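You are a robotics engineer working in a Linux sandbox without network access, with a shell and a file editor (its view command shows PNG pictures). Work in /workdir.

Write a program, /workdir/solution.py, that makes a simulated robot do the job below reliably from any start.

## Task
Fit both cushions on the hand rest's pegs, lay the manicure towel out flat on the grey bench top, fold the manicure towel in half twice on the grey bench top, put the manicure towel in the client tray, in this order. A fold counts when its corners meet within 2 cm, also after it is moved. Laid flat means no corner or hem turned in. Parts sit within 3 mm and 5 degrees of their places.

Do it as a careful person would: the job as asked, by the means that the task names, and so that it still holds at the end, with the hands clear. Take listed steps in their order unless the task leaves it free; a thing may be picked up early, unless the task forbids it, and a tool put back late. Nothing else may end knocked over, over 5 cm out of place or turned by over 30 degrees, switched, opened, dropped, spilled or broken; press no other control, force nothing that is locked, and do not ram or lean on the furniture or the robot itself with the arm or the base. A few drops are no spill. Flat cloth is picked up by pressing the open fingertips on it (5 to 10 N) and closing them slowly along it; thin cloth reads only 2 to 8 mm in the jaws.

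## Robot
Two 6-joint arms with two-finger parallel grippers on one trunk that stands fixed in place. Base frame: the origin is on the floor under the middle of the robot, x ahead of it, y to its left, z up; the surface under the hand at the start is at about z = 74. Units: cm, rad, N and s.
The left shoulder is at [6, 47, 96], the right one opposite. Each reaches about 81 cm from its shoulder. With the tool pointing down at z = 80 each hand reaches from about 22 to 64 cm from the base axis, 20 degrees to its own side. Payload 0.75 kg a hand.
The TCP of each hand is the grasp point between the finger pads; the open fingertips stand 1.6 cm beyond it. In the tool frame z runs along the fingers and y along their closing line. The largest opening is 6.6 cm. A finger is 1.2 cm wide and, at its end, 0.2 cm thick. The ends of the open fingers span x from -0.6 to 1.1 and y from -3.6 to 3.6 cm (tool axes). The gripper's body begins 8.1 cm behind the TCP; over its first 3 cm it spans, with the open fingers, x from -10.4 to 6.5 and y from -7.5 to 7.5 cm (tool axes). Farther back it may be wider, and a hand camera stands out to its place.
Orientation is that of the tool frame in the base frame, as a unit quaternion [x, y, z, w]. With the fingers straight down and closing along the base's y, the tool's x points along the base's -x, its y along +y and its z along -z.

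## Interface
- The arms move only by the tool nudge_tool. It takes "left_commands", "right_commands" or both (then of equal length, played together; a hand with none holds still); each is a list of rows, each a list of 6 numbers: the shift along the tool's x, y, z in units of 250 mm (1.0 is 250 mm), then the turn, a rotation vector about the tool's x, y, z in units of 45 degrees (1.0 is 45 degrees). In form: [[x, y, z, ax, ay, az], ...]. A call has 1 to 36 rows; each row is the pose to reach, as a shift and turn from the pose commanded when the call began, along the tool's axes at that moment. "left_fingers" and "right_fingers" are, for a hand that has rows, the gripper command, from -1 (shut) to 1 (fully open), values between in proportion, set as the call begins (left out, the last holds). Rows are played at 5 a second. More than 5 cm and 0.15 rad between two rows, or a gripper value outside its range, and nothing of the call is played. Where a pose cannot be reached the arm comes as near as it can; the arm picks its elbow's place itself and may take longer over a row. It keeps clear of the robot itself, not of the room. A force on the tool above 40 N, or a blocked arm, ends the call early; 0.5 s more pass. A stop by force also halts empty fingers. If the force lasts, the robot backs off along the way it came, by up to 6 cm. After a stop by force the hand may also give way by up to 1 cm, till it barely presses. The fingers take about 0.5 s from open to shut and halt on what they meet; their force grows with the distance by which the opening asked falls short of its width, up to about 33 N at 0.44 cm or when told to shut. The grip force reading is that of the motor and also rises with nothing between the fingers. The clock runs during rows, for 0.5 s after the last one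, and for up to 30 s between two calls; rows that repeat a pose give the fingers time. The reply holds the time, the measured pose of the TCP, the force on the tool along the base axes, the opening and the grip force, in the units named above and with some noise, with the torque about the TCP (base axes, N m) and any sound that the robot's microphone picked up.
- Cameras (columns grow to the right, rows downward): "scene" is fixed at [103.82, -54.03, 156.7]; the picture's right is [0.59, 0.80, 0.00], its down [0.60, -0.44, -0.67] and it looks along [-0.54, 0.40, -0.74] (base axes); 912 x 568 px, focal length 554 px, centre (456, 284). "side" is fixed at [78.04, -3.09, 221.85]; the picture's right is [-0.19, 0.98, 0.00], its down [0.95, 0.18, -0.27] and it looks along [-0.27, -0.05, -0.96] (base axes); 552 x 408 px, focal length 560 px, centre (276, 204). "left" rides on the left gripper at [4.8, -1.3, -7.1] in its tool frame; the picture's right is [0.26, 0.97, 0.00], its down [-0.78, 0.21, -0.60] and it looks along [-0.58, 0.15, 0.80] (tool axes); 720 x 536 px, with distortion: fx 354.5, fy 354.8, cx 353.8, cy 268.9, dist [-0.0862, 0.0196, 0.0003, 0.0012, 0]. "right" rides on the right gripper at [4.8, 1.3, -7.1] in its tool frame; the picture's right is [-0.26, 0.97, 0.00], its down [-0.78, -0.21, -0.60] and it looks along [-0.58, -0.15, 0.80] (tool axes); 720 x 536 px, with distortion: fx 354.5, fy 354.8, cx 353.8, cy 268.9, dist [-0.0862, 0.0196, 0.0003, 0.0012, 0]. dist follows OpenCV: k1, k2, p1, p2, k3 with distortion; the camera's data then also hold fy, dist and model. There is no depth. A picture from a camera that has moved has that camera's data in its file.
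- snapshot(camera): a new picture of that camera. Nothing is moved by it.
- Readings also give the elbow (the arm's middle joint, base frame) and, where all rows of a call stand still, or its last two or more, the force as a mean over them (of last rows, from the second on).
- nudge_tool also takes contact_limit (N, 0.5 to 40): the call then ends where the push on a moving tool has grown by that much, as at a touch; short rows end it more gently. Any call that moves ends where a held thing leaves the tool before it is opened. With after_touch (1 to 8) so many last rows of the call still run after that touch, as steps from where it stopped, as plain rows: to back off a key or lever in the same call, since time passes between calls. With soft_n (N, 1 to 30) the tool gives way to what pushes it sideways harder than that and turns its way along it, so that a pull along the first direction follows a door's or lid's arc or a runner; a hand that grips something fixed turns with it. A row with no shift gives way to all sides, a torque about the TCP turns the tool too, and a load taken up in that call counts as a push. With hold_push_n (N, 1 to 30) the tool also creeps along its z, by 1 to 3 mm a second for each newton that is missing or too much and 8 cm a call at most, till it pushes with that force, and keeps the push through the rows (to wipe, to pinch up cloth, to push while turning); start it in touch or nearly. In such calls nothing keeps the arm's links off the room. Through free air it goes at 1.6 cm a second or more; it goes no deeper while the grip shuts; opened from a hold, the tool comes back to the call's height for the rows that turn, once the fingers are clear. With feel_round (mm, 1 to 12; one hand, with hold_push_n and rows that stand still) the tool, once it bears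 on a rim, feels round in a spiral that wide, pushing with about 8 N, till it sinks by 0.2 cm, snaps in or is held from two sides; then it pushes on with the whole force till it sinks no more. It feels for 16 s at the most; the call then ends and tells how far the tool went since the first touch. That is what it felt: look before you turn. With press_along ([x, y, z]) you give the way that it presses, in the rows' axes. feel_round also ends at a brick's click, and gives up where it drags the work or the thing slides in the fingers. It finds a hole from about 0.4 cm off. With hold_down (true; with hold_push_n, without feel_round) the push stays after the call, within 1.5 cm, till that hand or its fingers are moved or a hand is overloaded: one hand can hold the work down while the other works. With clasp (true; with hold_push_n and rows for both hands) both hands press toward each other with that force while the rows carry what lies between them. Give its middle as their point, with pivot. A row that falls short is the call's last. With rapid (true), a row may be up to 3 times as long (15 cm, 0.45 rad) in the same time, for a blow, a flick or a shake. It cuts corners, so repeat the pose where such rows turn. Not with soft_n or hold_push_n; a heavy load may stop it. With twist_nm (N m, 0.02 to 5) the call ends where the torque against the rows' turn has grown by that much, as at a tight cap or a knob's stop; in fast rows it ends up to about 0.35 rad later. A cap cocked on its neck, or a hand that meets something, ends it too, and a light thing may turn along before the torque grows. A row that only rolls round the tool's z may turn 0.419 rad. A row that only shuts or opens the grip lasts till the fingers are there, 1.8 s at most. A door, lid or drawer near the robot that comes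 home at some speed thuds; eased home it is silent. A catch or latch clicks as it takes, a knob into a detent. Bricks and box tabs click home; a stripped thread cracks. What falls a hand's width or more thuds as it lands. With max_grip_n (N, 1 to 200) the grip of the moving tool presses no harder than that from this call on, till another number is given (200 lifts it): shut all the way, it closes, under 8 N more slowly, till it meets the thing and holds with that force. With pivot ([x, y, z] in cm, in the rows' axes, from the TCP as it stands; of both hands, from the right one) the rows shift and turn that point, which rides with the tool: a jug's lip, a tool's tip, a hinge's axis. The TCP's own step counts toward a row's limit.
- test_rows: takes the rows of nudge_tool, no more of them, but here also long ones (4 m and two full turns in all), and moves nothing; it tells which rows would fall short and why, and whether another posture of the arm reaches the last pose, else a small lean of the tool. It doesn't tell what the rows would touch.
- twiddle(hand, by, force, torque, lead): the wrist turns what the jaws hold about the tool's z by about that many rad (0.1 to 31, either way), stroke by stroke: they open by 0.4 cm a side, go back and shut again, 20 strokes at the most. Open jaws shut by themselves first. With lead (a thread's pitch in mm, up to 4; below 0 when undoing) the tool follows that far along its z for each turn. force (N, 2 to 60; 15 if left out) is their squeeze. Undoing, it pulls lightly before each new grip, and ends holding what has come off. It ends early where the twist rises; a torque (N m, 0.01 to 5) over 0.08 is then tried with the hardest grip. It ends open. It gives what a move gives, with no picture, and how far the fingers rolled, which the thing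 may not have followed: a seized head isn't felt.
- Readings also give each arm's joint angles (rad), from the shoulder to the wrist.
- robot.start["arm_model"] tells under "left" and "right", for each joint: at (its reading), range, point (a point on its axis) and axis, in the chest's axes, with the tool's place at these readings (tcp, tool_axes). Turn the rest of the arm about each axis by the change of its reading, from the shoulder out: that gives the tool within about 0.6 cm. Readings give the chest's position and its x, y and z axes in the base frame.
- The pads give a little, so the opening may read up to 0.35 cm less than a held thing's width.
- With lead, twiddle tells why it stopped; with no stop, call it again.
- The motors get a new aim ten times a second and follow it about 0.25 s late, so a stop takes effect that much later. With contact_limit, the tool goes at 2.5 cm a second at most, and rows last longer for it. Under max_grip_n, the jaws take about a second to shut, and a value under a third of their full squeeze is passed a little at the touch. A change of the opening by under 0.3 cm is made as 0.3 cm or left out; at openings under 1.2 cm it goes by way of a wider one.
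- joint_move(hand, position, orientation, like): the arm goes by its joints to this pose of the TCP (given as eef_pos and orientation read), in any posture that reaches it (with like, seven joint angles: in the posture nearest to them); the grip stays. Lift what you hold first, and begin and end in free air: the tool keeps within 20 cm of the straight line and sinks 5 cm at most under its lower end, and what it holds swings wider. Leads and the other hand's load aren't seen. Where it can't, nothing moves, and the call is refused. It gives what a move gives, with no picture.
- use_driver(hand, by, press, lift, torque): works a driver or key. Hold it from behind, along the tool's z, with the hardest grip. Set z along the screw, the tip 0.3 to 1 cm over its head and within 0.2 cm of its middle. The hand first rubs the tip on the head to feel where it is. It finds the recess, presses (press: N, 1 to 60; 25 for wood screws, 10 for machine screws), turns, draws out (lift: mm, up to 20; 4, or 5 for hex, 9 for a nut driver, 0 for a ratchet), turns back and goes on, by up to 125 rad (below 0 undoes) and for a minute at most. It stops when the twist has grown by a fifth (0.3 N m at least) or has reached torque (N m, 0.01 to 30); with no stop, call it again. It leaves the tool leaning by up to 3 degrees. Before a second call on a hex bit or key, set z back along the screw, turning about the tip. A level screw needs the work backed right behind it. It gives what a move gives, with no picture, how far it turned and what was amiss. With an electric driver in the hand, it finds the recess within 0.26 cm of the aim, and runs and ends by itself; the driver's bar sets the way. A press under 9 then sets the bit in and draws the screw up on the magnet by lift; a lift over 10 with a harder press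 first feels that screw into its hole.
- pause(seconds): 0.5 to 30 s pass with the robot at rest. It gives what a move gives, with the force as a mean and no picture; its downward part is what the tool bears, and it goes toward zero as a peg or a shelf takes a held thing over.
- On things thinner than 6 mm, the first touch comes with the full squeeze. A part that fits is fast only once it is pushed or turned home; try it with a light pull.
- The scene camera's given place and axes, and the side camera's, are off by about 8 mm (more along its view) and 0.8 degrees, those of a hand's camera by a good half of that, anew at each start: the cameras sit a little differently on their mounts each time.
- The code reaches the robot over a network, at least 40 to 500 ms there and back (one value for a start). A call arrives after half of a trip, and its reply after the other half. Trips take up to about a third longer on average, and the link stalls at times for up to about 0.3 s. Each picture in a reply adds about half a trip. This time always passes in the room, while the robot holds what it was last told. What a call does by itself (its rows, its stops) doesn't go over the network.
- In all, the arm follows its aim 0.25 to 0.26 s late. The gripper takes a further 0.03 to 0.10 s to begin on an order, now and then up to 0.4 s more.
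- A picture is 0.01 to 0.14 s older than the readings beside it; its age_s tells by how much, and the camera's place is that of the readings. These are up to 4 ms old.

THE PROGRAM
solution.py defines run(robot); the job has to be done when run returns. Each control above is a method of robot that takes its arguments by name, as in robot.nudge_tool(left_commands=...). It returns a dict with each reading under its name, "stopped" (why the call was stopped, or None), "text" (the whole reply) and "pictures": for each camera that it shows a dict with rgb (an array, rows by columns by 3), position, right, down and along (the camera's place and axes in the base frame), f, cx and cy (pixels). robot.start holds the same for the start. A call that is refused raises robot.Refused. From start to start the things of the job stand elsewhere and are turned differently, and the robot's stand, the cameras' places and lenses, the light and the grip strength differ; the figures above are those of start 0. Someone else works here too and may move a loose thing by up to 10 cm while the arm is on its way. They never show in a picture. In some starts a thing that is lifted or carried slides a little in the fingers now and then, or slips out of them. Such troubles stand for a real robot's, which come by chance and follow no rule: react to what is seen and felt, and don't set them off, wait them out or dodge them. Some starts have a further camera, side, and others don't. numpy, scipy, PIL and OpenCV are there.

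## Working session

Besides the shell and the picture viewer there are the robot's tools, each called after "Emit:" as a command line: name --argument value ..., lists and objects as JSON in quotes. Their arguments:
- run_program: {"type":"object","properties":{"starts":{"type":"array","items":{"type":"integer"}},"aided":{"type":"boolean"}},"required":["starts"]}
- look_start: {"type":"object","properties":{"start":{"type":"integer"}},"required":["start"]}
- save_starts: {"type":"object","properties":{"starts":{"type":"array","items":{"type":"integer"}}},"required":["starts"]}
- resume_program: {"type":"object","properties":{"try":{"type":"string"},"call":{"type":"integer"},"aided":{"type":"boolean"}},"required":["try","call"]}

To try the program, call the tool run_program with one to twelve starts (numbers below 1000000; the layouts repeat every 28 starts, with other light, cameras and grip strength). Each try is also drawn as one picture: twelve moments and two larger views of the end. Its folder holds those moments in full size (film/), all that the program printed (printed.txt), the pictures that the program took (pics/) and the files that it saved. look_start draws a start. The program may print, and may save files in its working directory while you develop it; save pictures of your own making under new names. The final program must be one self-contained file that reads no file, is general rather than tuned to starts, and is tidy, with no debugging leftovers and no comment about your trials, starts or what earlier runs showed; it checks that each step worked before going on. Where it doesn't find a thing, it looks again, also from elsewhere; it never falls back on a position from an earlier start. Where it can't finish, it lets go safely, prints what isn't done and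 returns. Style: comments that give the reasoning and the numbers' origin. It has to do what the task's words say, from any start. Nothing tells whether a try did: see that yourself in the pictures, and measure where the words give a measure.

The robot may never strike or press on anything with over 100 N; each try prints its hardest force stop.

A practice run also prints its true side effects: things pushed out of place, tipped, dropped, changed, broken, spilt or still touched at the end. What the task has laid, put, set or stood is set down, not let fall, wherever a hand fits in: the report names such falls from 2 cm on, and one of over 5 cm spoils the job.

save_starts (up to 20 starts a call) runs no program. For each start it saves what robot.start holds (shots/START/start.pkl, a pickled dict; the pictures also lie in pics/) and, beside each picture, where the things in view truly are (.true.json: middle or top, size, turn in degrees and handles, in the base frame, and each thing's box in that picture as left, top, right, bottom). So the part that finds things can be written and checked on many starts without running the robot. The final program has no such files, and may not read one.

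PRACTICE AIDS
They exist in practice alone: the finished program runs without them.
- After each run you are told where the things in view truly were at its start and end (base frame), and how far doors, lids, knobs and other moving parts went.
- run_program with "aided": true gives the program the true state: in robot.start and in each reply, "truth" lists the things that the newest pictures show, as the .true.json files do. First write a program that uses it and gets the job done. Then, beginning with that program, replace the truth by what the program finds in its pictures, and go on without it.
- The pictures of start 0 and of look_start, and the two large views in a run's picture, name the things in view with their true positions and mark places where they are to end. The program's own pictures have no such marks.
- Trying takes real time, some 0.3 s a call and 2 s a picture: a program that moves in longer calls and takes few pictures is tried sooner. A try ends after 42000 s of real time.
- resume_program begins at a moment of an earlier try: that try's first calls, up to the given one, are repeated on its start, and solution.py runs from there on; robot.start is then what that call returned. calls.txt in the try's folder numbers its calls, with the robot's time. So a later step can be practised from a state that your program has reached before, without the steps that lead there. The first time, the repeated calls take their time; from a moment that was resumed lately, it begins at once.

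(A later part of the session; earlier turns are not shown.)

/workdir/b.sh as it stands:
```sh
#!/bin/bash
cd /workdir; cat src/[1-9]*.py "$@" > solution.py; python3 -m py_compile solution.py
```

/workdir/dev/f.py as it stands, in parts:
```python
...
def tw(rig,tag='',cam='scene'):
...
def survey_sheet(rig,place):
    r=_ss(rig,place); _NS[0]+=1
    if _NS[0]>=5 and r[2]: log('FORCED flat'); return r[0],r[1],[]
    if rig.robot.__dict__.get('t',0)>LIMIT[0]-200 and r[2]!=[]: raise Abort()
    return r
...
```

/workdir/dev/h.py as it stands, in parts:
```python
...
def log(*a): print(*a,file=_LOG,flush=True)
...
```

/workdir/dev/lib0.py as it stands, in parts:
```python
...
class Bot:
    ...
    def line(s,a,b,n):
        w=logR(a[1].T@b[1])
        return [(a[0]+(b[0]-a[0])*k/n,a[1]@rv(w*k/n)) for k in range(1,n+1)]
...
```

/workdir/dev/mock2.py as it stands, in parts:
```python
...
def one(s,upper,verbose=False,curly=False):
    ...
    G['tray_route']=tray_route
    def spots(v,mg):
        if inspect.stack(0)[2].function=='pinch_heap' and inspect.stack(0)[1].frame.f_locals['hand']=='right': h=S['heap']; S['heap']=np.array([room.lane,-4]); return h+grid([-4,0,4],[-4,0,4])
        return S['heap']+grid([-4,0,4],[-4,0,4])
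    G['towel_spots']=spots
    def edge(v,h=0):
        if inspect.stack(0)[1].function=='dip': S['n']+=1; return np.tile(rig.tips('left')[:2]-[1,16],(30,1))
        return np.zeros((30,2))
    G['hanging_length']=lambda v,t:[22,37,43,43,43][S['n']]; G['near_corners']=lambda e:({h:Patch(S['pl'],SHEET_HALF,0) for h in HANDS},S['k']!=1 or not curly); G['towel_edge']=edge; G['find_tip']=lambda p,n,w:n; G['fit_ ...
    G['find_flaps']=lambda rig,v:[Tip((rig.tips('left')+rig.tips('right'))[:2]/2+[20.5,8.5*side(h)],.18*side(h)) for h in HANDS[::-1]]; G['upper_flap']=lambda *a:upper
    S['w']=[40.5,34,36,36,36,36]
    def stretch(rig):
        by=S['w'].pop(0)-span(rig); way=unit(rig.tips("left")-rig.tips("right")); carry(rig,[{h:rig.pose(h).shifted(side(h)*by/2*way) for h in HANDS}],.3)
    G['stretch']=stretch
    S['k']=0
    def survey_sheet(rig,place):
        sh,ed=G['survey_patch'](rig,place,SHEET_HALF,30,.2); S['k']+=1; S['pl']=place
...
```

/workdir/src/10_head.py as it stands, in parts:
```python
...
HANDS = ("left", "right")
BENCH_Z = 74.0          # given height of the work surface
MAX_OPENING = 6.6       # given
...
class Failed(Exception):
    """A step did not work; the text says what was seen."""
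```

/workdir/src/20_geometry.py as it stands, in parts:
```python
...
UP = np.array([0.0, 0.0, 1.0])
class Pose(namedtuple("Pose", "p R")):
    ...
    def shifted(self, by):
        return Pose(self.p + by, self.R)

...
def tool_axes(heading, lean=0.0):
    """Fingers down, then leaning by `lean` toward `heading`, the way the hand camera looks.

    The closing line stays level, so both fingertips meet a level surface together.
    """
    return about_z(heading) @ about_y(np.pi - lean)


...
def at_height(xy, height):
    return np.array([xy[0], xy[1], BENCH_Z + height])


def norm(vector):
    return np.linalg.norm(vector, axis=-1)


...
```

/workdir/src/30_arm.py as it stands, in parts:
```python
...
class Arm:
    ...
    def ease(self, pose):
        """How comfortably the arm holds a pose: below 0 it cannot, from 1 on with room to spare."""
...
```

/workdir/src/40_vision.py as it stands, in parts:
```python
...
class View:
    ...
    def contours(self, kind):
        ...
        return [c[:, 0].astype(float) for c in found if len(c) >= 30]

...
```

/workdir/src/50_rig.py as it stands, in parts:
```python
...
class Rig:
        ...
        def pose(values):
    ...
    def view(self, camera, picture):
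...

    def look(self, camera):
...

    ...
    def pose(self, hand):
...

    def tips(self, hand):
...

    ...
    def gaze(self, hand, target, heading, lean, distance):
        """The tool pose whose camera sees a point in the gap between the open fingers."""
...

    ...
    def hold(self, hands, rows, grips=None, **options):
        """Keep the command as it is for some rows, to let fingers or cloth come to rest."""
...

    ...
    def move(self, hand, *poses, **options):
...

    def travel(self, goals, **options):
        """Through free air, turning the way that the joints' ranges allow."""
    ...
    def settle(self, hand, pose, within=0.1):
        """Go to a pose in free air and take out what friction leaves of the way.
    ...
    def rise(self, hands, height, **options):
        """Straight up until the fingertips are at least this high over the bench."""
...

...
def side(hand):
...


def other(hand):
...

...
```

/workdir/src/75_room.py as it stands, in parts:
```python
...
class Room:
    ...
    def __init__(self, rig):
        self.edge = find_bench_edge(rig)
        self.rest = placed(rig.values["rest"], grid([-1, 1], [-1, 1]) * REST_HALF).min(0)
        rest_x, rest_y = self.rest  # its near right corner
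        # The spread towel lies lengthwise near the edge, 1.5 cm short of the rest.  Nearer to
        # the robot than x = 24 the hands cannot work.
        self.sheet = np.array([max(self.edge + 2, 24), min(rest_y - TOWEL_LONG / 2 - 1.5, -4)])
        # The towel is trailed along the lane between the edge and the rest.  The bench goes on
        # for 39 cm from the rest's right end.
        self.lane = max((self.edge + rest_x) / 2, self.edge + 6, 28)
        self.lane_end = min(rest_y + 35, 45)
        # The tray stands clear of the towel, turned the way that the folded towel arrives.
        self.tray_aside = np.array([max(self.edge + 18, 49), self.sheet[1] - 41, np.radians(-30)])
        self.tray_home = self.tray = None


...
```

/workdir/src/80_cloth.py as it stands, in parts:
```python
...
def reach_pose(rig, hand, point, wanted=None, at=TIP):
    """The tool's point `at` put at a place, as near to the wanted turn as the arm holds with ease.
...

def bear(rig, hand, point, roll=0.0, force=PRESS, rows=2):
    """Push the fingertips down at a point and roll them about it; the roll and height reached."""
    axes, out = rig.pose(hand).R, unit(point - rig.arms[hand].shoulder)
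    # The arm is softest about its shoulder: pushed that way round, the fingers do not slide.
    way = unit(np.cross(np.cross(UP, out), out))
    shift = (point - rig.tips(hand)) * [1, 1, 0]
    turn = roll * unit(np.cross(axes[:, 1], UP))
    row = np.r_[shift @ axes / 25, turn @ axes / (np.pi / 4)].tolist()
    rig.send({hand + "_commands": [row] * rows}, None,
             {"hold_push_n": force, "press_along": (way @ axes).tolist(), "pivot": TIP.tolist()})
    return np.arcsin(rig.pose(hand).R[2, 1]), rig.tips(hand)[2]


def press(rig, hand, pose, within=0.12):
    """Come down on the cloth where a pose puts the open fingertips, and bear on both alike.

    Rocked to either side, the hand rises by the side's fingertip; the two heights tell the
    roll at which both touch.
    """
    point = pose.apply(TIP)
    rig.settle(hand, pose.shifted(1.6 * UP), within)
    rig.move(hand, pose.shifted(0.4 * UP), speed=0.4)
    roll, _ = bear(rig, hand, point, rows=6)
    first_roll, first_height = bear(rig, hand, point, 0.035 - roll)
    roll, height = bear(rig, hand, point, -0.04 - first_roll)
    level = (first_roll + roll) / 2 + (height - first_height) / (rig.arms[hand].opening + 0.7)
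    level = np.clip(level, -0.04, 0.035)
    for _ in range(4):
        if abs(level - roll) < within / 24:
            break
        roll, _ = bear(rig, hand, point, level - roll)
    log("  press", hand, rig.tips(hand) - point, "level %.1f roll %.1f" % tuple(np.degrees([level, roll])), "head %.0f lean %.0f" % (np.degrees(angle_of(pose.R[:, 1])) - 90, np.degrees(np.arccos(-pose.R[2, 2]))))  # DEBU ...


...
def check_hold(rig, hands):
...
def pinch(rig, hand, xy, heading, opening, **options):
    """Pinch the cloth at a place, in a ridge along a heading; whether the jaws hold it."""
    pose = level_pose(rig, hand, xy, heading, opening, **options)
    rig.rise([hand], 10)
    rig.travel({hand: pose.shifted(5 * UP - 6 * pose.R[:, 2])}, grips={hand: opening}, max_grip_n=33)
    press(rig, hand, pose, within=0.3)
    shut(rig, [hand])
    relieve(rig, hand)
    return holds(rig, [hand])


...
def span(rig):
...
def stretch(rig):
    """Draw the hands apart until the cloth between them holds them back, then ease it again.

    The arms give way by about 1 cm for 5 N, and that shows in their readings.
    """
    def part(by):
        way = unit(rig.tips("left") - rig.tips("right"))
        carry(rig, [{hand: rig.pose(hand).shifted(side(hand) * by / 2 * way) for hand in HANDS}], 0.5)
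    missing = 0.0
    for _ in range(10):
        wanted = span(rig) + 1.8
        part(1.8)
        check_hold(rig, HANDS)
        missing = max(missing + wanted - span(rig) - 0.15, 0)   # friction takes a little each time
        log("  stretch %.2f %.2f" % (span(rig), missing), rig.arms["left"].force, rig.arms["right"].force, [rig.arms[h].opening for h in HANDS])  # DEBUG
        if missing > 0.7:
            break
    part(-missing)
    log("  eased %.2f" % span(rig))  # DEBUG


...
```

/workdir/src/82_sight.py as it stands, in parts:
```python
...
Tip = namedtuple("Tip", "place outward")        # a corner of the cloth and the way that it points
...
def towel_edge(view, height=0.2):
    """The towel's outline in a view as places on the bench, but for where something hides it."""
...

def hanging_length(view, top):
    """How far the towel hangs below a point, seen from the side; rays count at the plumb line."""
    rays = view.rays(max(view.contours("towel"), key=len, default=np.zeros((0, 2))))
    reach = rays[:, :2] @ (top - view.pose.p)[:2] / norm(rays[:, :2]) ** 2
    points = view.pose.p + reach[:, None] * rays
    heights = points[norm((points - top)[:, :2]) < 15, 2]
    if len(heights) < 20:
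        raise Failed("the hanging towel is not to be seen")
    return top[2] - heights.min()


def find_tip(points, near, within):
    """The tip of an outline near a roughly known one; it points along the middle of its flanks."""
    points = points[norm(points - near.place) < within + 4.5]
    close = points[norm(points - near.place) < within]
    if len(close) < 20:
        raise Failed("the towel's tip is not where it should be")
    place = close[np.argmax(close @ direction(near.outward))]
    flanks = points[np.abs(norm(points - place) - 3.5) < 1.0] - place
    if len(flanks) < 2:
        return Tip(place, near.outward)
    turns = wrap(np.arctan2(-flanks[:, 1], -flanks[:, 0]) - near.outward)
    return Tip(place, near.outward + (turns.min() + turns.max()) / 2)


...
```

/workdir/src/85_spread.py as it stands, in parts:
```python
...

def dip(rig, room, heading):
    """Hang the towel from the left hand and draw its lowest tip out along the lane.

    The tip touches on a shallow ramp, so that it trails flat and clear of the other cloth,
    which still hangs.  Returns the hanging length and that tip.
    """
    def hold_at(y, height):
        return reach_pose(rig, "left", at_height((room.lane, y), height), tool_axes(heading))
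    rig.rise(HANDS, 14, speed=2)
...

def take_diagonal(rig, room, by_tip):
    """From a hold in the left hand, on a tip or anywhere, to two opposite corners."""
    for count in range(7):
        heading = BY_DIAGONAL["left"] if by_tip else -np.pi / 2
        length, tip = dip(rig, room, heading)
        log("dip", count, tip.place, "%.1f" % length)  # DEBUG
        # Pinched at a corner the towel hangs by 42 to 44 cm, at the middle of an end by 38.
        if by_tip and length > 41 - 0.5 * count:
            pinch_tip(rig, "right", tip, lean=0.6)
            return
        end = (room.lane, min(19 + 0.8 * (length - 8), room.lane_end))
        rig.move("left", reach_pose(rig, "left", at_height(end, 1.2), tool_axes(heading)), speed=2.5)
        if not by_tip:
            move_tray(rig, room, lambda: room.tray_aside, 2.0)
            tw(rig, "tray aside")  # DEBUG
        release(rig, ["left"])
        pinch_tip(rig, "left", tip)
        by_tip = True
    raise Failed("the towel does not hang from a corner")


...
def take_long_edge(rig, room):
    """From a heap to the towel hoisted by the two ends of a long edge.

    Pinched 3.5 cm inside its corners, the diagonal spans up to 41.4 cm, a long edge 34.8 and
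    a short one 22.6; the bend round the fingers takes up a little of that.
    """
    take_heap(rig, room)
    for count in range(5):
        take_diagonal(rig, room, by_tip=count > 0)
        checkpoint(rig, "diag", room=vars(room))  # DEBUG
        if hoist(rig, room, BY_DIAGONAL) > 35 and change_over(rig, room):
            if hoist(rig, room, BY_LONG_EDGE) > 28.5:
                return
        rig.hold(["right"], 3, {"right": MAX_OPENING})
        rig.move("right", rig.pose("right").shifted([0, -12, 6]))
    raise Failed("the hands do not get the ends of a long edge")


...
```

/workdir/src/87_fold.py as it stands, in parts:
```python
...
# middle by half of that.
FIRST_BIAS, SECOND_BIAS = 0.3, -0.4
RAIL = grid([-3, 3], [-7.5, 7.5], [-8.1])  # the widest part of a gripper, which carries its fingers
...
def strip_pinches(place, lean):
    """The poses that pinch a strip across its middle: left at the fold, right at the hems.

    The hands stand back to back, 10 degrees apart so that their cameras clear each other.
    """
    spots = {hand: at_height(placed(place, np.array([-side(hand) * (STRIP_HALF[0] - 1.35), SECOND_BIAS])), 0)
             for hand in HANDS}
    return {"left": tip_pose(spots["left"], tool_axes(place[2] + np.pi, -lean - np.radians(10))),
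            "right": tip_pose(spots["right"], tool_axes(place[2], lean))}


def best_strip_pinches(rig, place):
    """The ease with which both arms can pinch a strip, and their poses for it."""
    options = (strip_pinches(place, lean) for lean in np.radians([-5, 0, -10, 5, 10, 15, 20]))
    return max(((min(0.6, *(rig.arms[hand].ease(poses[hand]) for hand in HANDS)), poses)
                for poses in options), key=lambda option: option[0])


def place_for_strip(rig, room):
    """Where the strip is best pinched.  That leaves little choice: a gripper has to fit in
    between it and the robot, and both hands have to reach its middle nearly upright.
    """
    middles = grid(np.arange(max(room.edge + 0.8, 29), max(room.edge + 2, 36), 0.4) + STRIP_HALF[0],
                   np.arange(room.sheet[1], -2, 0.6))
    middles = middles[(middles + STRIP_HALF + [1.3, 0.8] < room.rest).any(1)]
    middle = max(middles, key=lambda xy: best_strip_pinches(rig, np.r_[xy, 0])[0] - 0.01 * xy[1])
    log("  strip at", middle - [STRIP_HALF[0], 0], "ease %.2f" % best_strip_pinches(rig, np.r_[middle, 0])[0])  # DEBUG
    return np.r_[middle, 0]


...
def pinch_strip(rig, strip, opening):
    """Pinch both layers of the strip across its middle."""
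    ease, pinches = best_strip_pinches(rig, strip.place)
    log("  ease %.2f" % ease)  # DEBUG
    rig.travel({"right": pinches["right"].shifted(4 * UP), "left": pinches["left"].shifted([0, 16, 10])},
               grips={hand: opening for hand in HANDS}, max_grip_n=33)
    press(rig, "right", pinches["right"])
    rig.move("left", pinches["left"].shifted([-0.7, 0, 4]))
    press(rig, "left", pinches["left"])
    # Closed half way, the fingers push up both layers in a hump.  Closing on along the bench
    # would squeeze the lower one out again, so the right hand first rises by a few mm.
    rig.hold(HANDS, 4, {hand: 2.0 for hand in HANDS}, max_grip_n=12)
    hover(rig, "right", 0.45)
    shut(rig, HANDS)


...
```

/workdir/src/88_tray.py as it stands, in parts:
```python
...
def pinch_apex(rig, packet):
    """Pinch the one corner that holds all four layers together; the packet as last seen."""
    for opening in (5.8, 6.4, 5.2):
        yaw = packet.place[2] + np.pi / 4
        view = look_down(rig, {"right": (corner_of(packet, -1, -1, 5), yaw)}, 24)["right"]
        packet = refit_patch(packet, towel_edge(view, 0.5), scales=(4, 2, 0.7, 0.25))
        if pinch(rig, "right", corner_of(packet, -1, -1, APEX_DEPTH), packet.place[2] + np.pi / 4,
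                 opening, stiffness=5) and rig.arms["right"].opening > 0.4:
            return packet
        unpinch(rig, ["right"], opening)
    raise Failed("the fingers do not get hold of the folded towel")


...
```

View /workdir/v/a.png

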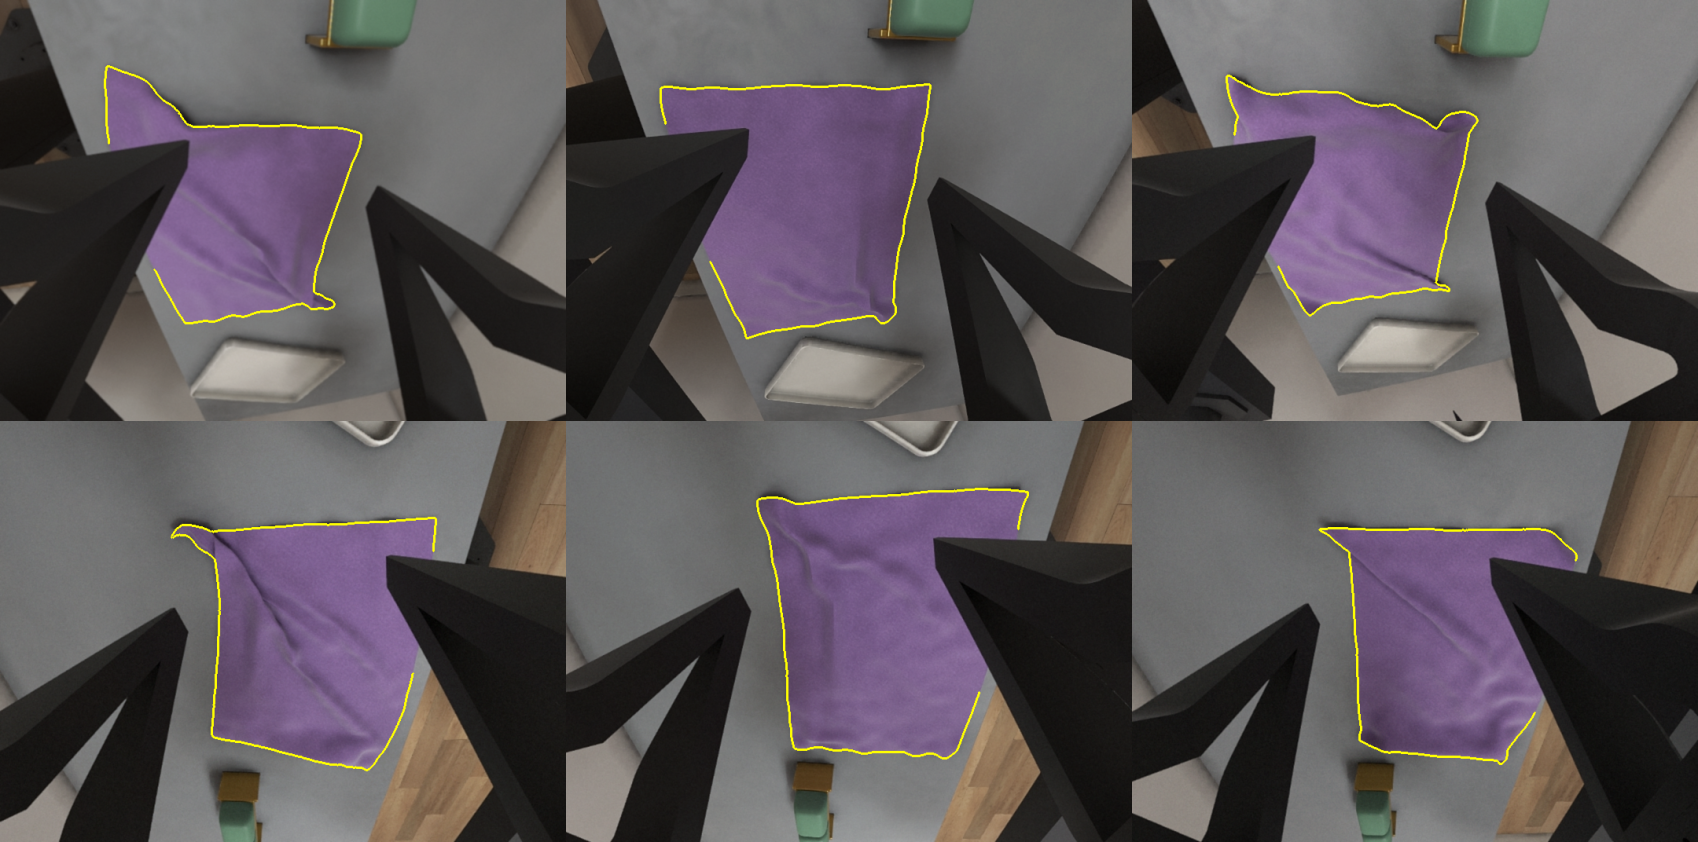

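```bash
cd /workdir; python3 - <<'EOF'
p='src/85_spread.py'; s=open(p).read()
a=s.index('def dip('); b=s.index('def take_diagonal(')
s=s[:a]+'''def dip(rig, room, heading, height):
    """Hang the towel from the left hand and draw its lowest tip out along the lane.

    The tip touches on a shallow ramp, so that it trails flat and clear of the other cloth,
    which still hangs.  Returns the hanging length and that tip.
    """
    def hold_at(y, height):
        return reach_pose(rig, "left", at_height((room.lane, y), height), tool_axes(heading))
    rig.rise(HANDS, 14, speed=2)
    level_views = (rig.gaze("right", at_height((room.lane, -6), 12), np.radians(angle), lean, 36)
                   for lean in (0.95, 0.8) for angle in (90, 105, 120))
    rig.travel({"left": hold_at(-6, height),
                "right": max(level_views, key=lambda pose: min(rig.arms["right"].ease(pose), 0.5))},
               grips={"right": MAX_OPENING})
    for _ in range(4):
        rig.hold(["left"], 4)
        check_hold(rig, ["left"])
        gap = gap_under(rig.look("right"), rig.tips("left")[:2])
        length = rig.tips("left")[2] - BENCH_Z - gap
        if 2.5 < gap < 18:  # clear of the bench, and near the camera's own height
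            break
        rig.move("left", hold_at(-6, np.clip(length + 12, 18, 54)))
    tw(rig, "hang %.1f" % length)  # DEBUG
    ramp = ((-6, 1.5), (4, -3.2), (14, -8), (19, -8.5))
    rig.move("left", *[hold_at(y, max(length + over, 3)) for y, over in ramp], speed=2.5)
    check_hold(rig, ["left"])
    edge = towel_edge(rig.look("right"))
    tw(rig, "dipped")  # DEBUG
    if len(edge) < 20:
        raise Failed("the trailing towel is not to be seen")
    return length, Tip(edge[edge[:, 1].argmin()], -np.pi / 2)


'''+s[b:]
s=s.replace("length, tip = dip(rig, room, heading)","length, tip = dip(rig, room, heading, 50 if by_tip else 33)")
s=s.replace("""        # Pinched at a corner the towel hangs by 42 to 44 cm, at the middle of an end by 38.
        if by_tip and length > 41 - 0.5 * count:""","""        # Pinched at a corner the towel hangs by 36 to 42 cm, unless it is still caught in itself.
        if by_tip and length > 36.5 - 0.5 * count:""")
s=s.replace("min(19 + 0.8 * (length - 8), room.lane_end)","np.clip(19 + 0.8 * (length - 8), 22, room.lane_end)")
s=s.replace("BY_LONG_EDGE) > 28.5:","BY_LONG_EDGE) > 26.5:")
s=s.replace("""    Pinched 3.5 cm inside its corners, the diagonal spans up to 41.4 cm, a long edge 34.8 and
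    a short one 22.6; the bend round the fingers takes up a little of that.""","""    Pinched 3.5 cm inside its corners, the diagonal spans 41.4 cm, a long edge 34.8 and a
    short one 22.6; the bends round the fingers take up to 5 cm of that.""")
open(p,'w').write(s)

p='src/82_sight.py'; s=open(p).read()
a=s.index('def hanging_length('); b=s.index('def find_tip(')
s=s[:a]+'''def gap_under(view, xy):
    """The height of the lowest point of a towel that hangs over a place, seen from the side.

    Each ray counts where it passes the plumb line.  The picture ends 26 cm over the bench.
    """
    rays = view.rays(max(view.contours("towel"), key=len, default=np.zeros((0, 2))))
    reach = rays[:, :2] @ (xy - view.pose.p[:2]) / norm(rays[:, :2]) ** 2
    points = view.pose.p + reach[:, None] * rays
    return np.min(points[norm(points[:, :2] - xy) < 15, 2] - BENCH_Z, initial=26)


'''+s[b:]
open(p,'w').write(s)

p='src/80_cloth.py'; s=open(p).read()
s=s.replace("""    rig.settle(hand, pose.shifted(1.6 * UP), within)
    rig.move(hand, pose.shifted(0.4 * UP), speed=0.4)
    roll, _ =""","""    rig.settle(hand, drawn_back(pose, 1.6), within)
    rig.move(hand, drawn_back(pose, 0.4), speed=0.4)
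    roll, _ =""")
s=s.replace('''def bear(''','''def drawn_back(pose, height):
    """A pose drawn back along its fingers until it is that much higher."""
    return pose.shifted(height * pose.R[:, 2] / pose.R[2, 2])


def bear(''',1)
s=s.replace("pose.shifted(5 * UP - 6 * pose.R[:, 2])","drawn_back(pose, 4).shifted(6 * UP)")
s=s.replace("""        if missing > 0.7:
            break""","""        if missing > 0.7 or span(rig) > 41.5:   # along its diagonal the weave would go on giving
            break""")
open(p,'w').write(s)

p='src/87_fold.py'; s=open(p).read()
s=s.replace("FIRST_BIAS, SECOND_BIAS = 0.3, -0.4","FIRST_BIAS, SECOND_BIAS = 0.3, 0.1")
s=s.replace("""    The hands stand back to back, 10 degrees apart so that their cameras clear each other.
    \"\"\"
""","""    The hands stand back to back, 10 degrees apart so that their cameras clear each other, and
    more as they lean.
    \"\"\"
    splay = np.radians(10) + 0.15 * max(lean, 0)
""")
s=s.replace("-lean - np.radians(10))),","-lean - splay)),")
a=s.index('def best_strip_pinches('); b=s.index('def place_for_strip(')
s=s[:a]+'''def best_strip_pinches(rig, place):
    """The poses for pinching a strip that are the easiest and most upright, and their score."""
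    options = ((lean, strip_pinches(place, lean)) for lean in np.radians([-5, 0, -10, 5, 10, 15, 20]))
    return max(((min(0.5, *(rig.arms[hand].ease(poses[hand]) for hand in HANDS)) - 0.8 * max(lean, 0), poses)
                for lean, poses in options), key=lambda option: option[0])


'''+s[b:]
s=s.replace('''log("  ease %.2f" % ease)''','''log("  ease %.2f" % ease, [rig.arms[h].ease(pinches[h]) for h in HANDS])''')
s=s.replace("""    rig.travel({"right": pinches["right"].shifted(4 * UP), "left\"""","""    rig.travel({"right": drawn_back(pinches["right"], 4), "left\"""")
s=s.replace("""pinches["left"].shifted([-0.7, 0, 4])""","""drawn_back(pinches["left"], 4).shifted([-0.3, 0, 0])""")
s=s.replace('''"ease %.2f" % best_strip_pinches(rig, np.r_[middle, 0])[0])''','''"ease %.2f" % best_strip_pinches(rig, np.r_[middle, 0])[0], "lean %.0f" % np.degrees(np.arcsin(best_strip_pinches(rig, np.r_[middle, 0])[1]["right"].R[0, 2])))''')
open(p,'w').write(s)

p='src/88_tray.py'; s=open(p).read()
s=s.replace("for opening in (5.8, 6.4, 5.2):","for opening in (6.4, 5.8, 6.6):")
s=s.replace(""" and rig.arms["right"].opening > 0.4:""",":")
open(p,'w').write(s)
p='src/75_room.py'; s=open(p).read()
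s=s.replace("max(self.edge + 2, 24)","max(self.edge + 2.5, 24)")
open(p,'w').write(s)
p='dev/mock2.py'; s=open(p).read()
s=s.replace("G['hanging_length']=lambda v,t:[22,37,43,43,43][S['n']];","G['gap_under']=lambda v,t:rig.tips('left')[2]-74-[22,31,39,43,43][S['n']];")
open(p,'w').write(s)
p='dev/f.py'; s=open(p).read()
s=s.replace("    if _NS[0]>=5 and r[2]: log('FORCED flat'); return r[0],r[1],[]\n","")
open(p,'w').write(s)
EOF
(python3 dev/mock2.py 0l 4 10 & python3 dev/mock2.py 14l 7l 1 > /tmp/m2.txt; wait; cat /tmp/m2.txt) 2>&1 | cut -c1-170; ./b.sh dev/h.py dev/f.py
```

```text
  strip at [34.8 -4.1] ease 0.11 lean 20
0 left x0 34 yb -10 ok sim 563 calls 273 cpu 2
     0.50 rest left press<pinch_sheet<first_fold
     -0.45 ease left pinch_strip<second_fold
     -0.59 ease left part_hands<second_fold
     -0.38 ease left park<second_fold
  strip at [32.6 -4.5] ease 0.28 lean 10
4 right x0 29 yb -20 ok sim 573 calls 276 cpu 3
     0.20 rest left settle<press<pinch_sheet
     -0.01 rest left press<pinch_sheet<first_fold
     0.13 rest left bear<press<pinch_sheet
     -0.84 ease left pinch_strip<second_fold
     -0.23 ease left settle<press<pinch_strip
  strip at [33. -4.] ease 0.27 lean 15
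10 right x0 24 yb -5 ok sim 524 calls 253 cpu 2
     -1.14 ease left pinch_strip<second_fold
     -0.40 ease left settle<press<pinch_strip
  strip at [33. -4.] ease 0.27 lean 15
14 left x0 14 yb -5 ok sim 522 calls 253 cpu 2
     0.09 rest left lay_sheet<flatten
     -1.14 ease left pinch_strip<second_fold
     -0.40 ease left settle<press<pinch_strip
  strip at [31.  -5.3] ease 0.18 lean 0
7 left x0 19 yb -10 ok sim 572 calls 275 cpu 2
     0.44 rest left lay_sheet<flatten
     -0.53 ease left pinch_strip<second_fold
     -0.23 ease left settle<press<pinch_strip
     -0.10 ease left bear<press<pinch_strip
  strip at [30.2 -5.5] ease 0.07 lean -5
1 right x0 24 yb -15 ok sim 558 calls 266 cpu 2
     -0.20 ease right bear<press<pinch_strip
     -0.34 ease left pinch_strip<second_fold
     -0.13 ease left settle<press<pinch_strip
     -0.06 ease left press<pinch_strip<second_fold
     -0.28 ease left bear<press<pinch_strip
     -0.08 ease right pinch_strip<second_fold
     -0.08 ease right bear<relieve<hover
     -0.12 ease left shut<pinch_strip<second_fold
     -0.46 ease left lay<second_fold
     -0.46 ease left release<second_fold
```

```bash
cd /workdir; python3 - <<'EOF'
p='src/80_cloth.py'; s=open(p).read()
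s=s.replace("""    rig.settle(hand, drawn_back(pose, 1.6), within)
    rig.move(hand, drawn_back(pose, 0.4), speed=0.4)
""","""    rig.settle(hand, pose.shifted(1.6 * UP), within)
    rig.move(hand, pose.shifted(0.4 * UP), speed=0.4)
""")
a=s.index('def drawn_back('); b=s.index('def bear(')
s=s[:a]+s[b:]
s=s.replace("drawn_back(pose, 4).shifted(6 * UP)","pose.shifted(5 * UP - 6 * pose.R[:, 2])")
open(p,'w').write(s)
p='src/87_fold.py'; s=open(p).read()
s=s.replace("""so that their cameras clear each other, and
    more as they lean.
    \"\"\"
    splay = np.radians(10) + 0.15 * max(lean, 0)
""","""so that their cameras clear each other.
    \"\"\"
""")
s=s.replace("-lean - splay)),","-lean - np.radians(10))),")
a=s.index('    rig.travel({"right": drawn_back('); b=s.index("    # Closed half way")
s=s[:a]+'''    # The left hand goes first: where both lean toward the robot, it stands under the right one.
    rig.travel({"left": pinches["left"].shifted(4 * UP), "right": pinches["right"].shifted([0, -16, 10])},
               grips={hand: opening for hand in HANDS}, max_grip_n=33)
    press(rig, "left", pinches["left"])
    rig.move("right", pinches["right"].shifted([0.7, 0, 4]))
    press(rig, "right", pinches["right"])
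'''+s[b:]
open(p,'w').write(s)
EOF
(python3 dev/mock2.py 0l 4 10 & python3 dev/mock2.py 14l 7l 1 > /tmp/m2.txt; wait; cat /tmp/m2.txt) 2>&1 | cut -c1-170; ./b.sh dev/h.py dev/f.py
```

```text
  strip at [34.8 -4.1] ease 0.11 lean 20
0 left x0 34 yb -10 ok sim 581 calls 288 cpu 2
     0.53 rest left press<pinch_sheet<first_fold
     0.03 hands settle<press<pinch_strip
     0.06 hands press<pinch_strip<second_fold
     -0.59 ease left part_hands<second_fold
     -0.38 ease left park<second_fold
  strip at [33.  -3.9] ease 0.29 lean 15
4 right x0 29 yb -20 ok sim 587 calls 286 cpu 3
     0.37 rest left settle<press<pinch_sheet
     -0.12 rest left press<pinch_sheet<first_fold
     0.22 rest left bear<press<pinch_sheet
     -0.11 ease left bear<press<pinch_sheet
     0.65 rest left shut<pinch_sheet<first_fold
  strip at [33. -4.] ease 0.29 lean 15
10 right x0 24 yb -5 ok sim 532 calls 258 cpu 2
  strip at [33. -4.] ease 0.29 lean 15
14 left x0 14 yb -5 ok sim 530 calls 258 cpu 2
     0.09 rest left lay_sheet<flatten
  strip at [31.  -5.3] ease 0.18 lean 0
7 left x0 19 yb -10 ok sim 574 calls 275 cpu 2
     0.44 rest left lay_sheet<flatten
     -0.18 ease left bear<press<pinch_strip
     0.05 hands press<pinch_strip<second_fold
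     -0.06 ease right bear<press<pinch_strip
  strip at [30.2 -5.5] ease 0.07 lean -5
1 right x0 24 yb -15 ok sim 560 calls 266 cpu 2
     -0.06 ease left press<pinch_strip<second_fold
     -0.30 ease left bear<press<pinch_strip
     -0.20 ease right bear<press<pinch_strip
     -0.14 ease left pinch_strip<second_fold
     -0.08 ease right pinch_strip<second_fold
     -0.08 ease right bear<relieve<hover
     -0.14 ease left shut<pinch_strip<second_fold
     -0.45 ease left lay<second_fold
     -0.45 ease left release<second_fold
```

```bash
cd /workdir; ./b.sh dev/h.py dev/f.py; grep -c "gap_under" solution.py; ls runs | tail -4
```

```text
2
077_start5
078_start0
078_start26
078_start5
```

Emit:
run_program --starts '[1,7,14,4,10,28]' --aided true

```text
start 1: the program ran to its end; ended at 533 s after 296 calls; force stops 0; side effects: none; picture: runs/079_start1/film.png
truly, at the start (base frame, cm): cushion middle [37.7, 29.3, 75.8], turned -80.0 degrees; cushion middle [32.2, 17.8, 75.8], turned 97.0 degrees; manicure towel middle [41.0, -19.2, 76.0], its own corners [[39.1, -11.8, 74.1], [30.5, -22.7, 75.0], [48.6, -20.8, 74.1], [40.2, -11.8, 75.8]], 25% lying open; grey bench top top [53.0, -15.0, 74.0], turned -90.0 degrees; tray top [53.2, -54.3, 74.4], turned -70.0 degrees; hand rest middle [49.0, 19.5, 77.1], turned -90.0 degrees
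truly, at the end (base frame, cm): cushion middle [49.2, 23.9, 80.8], turned -91.0 degrees; cushion middle [49.1, 14.8, 80.8], turned -90.0 degrees; manicure towel middle [45.7, -13.6, 74.9], its own corners [[40.3, -25.1, 75.1], [48.6, -2.0, 74.1], [48.8, 5.3, 74.9], [42.3, -30.8, 75.7]], 34% lying open; grey bench top top [53.0, -15.0, 74.0], turned -90.0 degrees; tray top [48.1, -50.9, 74.4], turned -118.0 degrees; hand rest middle [49.1, 19.4, 77.1], turned -90.0 degrees; client tray middle [48.1, -50.9, 75.1], turned -118.0 degrees
Starting over with the towel: the towel is out of reach
EXC Abort()

start 7: the program ran to its end; ended at 804 s after 533 calls; force stops 0; side effects: none; picture: runs/079_start7/film.png
truly, at the start (base frame, cm): cushion middle [32.0, 28.7, 75.8], turned -72.0 degrees; cushion middle [36.6, 6.5, 75.8], turned -4.0 degrees; manicure towel middle [37.4, -17.9, 76.1], its own corners [[38.6, -9.6, 74.1], [26.7, -15.4, 75.0], [45.4, -26.3, 74.1], [40.7, -11.5, 76.3]], 26% lying open; grey bench top top [48.0, -10.0, 74.0], turned -90.0 degrees; tray top [48.5, -47.3, 74.4], turned -93.0 degrees; hand rest middle [44.0, 24.5, 77.1], turned -90.0 degrees
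truly, at the end (base frame, cm): cushion middle [44.2, 28.9, 80.8], turned -90.0 degrees; cushion middle [44.2, 19.9, 80.8], turned -90.0 degrees; manicure towel middle [39.2, -9.6, 74.2], its own corners [[29.0, -30.2, 75.4], [24.9, 8.8, 74.3], [44.8, 11.1, 74.2], [45.4, -28.2, 74.7]], 82% lying open; grey bench top top [48.0, -10.0, 74.0], turned -90.0 degrees; tray top [49.0, -46.5, 74.4], turned -118.0 degrees; hand rest middle [44.2, 24.4, 77.1], turned -90.0 degrees; client tray middle [49.0, -46.5, 75.1], turned -118.0 degrees
EXC Abort()

start 14: the program ran to its end; ended at 808 s after 549 calls; force stops 0; side effects: none; picture: runs/079_start14/film.png
truly, at the start (base frame, cm): cushion middle [30.4, 45.4, 75.8], turned -99.0 degrees; cushion middle [31.5, 12.8, 75.8], turned 128.0 degrees; manicure towel middle [34.5, -4.7, 75.8], its own corners [[36.3, 2.1, 74.1], [24.9, -1.0, 75.3], [41.0, -12.9, 74.1], [38.4, 1.3, 76.1]], 23% lying open; grey bench top top [43.0, -5.0, 74.0], turned -90.0 degrees; tray top [41.3, -44.5, 74.4], turned -80.0 degrees; hand rest middle [39.0, 29.5, 77.1], turned -90.0 degrees; client tray middle [41.3, -44.5, 75.1], turned -80.0 degrees
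truly, at the end (base frame, cm): cushion middle [38.8, 25.0, 80.8], turned 90.0 degrees; cushion middle [38.9, 34.0, 80.8], turned 90.0 degrees; manicure towel middle [37.1, -3.8, 74.1], its own corners [[23.4, -23.6, 74.1], [23.4, 16.1, 74.1], [50.9, 15.8, 74.2], [49.1, -21.9, 74.1]], 99% lying open; grey bench top top [43.0, -5.0, 74.0], turned -90.0 degrees; tray top [48.4, -44.9, 74.4], turned -118.0 degrees; hand rest middle [38.8, 29.5, 77.1], turned -90.0 degrees; client tray middle [48.4, -44.9, 75.1], turned -118.0 degrees
   [168] right hand out of reach, approached as far as the arm can
EXC Abort()

start 4: the program ran to its end; ended at 868 s after 508 calls; force stops 0; side effects: none; picture: runs/079_start4/film.png
truly, at the start (base frame, cm): cushion middle [39.2, 32.7, 75.8], turned -143.0 degrees; cushion middle [41.7, 12.3, 75.8], turned -164.0 degrees; manicure towel middle [41.4, -17.4, 76.0], its own corners [[40.7, -9.9, 74.1], [31.1, -18.6, 75.7], [49.8, -22.1, 74.1], [42.2, -10.0, 77.0]], 24% lying open; grey bench top top [58.0, -20.0, 74.0], turned -90.0 degrees; tray top [48.9, -59.7, 74.4], turned -74.0 degrees; hand rest middle [54.0, 14.5, 77.1], turned -90.0 degrees
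truly, at the end (base frame, cm): cushion middle [54.1, 10.0, 80.8], turned 89.0 degrees; cushion middle [54.2, 18.9, 80.8], turned 89.0 degrees; manicure towel middle [49.9, -59.4, 74.9], its own corners [[39.9, -54.3, 74.6], [38.8, -55.0, 74.9], [39.1, -54.8, 75.4], [40.3, -53.9, 74.5]], 25% lying open; grey bench top top [58.0, -20.0, 74.0], turned -90.0 degrees; tray top [49.8, -60.1, 74.4], turned -76.0 degrees; hand rest middle [54.1, 14.4, 77.1], turned -91.0 degrees; client tray middle [49.8, -60.1, 75.1], turned -76.0 degrees

start 10: the program ran to its end; ended at 599 s after 394 calls; force stops 0; side effects: none; picture: runs/079_start10/film.png
truly, at the start (base frame, cm): cushion middle [33.8, 27.3, 75.8], turned -94.0 degrees; cushion middle [39.4, 15.3, 75.8], turned 106.0 degrees; manicure towel middle [40.9, -7.5, 75.9], its own corners [[38.9, -1.0, 74.2], [31.4, -12.8, 75.7], [49.2, -8.7, 74.1], [38.9, -0.5, 75.6]], 25% lying open; grey bench top top [53.0, -5.0, 74.0], turned -90.0 degrees; tray top [51.6, -31.2, 74.4], turned -94.0 degrees; hand rest middle [49.0, 29.5, 77.1], turned -90.0 degrees
truly, at the end (base frame, cm): cushion middle [49.5, 33.8, 80.8], turned 88.0 degrees; cushion middle [49.2, 24.9, 80.8], turned 88.0 degrees; manicure towel middle [50.7, -32.9, 74.8], its own corners [[41.1, -25.6, 74.9], [41.6, -27.8, 75.0], [40.5, -28.1, 74.7], [40.7, -26.2, 74.9]], 26% lying open; grey bench top top [53.0, -5.0, 74.0], turned -90.0 degrees; tray top [51.9, -31.9, 74.4], turned -95.0 degrees; hand rest middle [49.4, 29.3, 77.1], turned -92.0 degrees; client tray middle [51.9, -31.9, 75.1], turned -95.0 degrees

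start 28: the program ran to its end; ended at 595 s after 393 calls; force stops 0; side effects: none; picture: runs/079_start28/film.png
truly, at the start (base frame, cm): cushion middle [41.9, 29.2, 75.8], turned 138.0 degrees; cushion middle [49.0, 9.1, 75.8], turned -28.0 degrees; manicure towel middle [46.2, -9.8, 76.1], its own corners [[46.4, -2.0, 74.1], [36.1, -8.7, 74.1], [50.8, -13.9, 74.4], [48.3, -3.2, 77.5]], 23% lying open; grey bench top top [63.0, -10.0, 74.0], turned -90.0 degrees; tray top [50.3, -44.0, 74.4], turned -98.0 degrees; hand rest middle [59.0, 24.5, 77.1], turned -90.0 degrees
truly, at the end (base frame, cm): cushion middle [59.1, 28.9, 80.8], turned 89.0 degrees; cushion middle [59.1, 19.9, 80.8], turned -90.0 degrees; manicure towel middle [49.4, -42.5, 75.1], its own corners [[40.9, -34.8, 74.6], [42.6, -33.2, 74.9], [42.7, -33.2, 75.5], [42.3, -33.6, 74.8]], 25% lying open; grey bench top top [63.0, -10.0, 74.0], turned -90.0 degrees; tray top [49.5, -43.5, 74.4], turned -103.0 degrees; client tray middle [49.5, -43.5, 75.1], turned -103.0 degrees; hand rest middle [59.1, 24.4, 77.1], turned -90.0 degrees
   [318] left hand out of reach, approached as far as the arm can
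```

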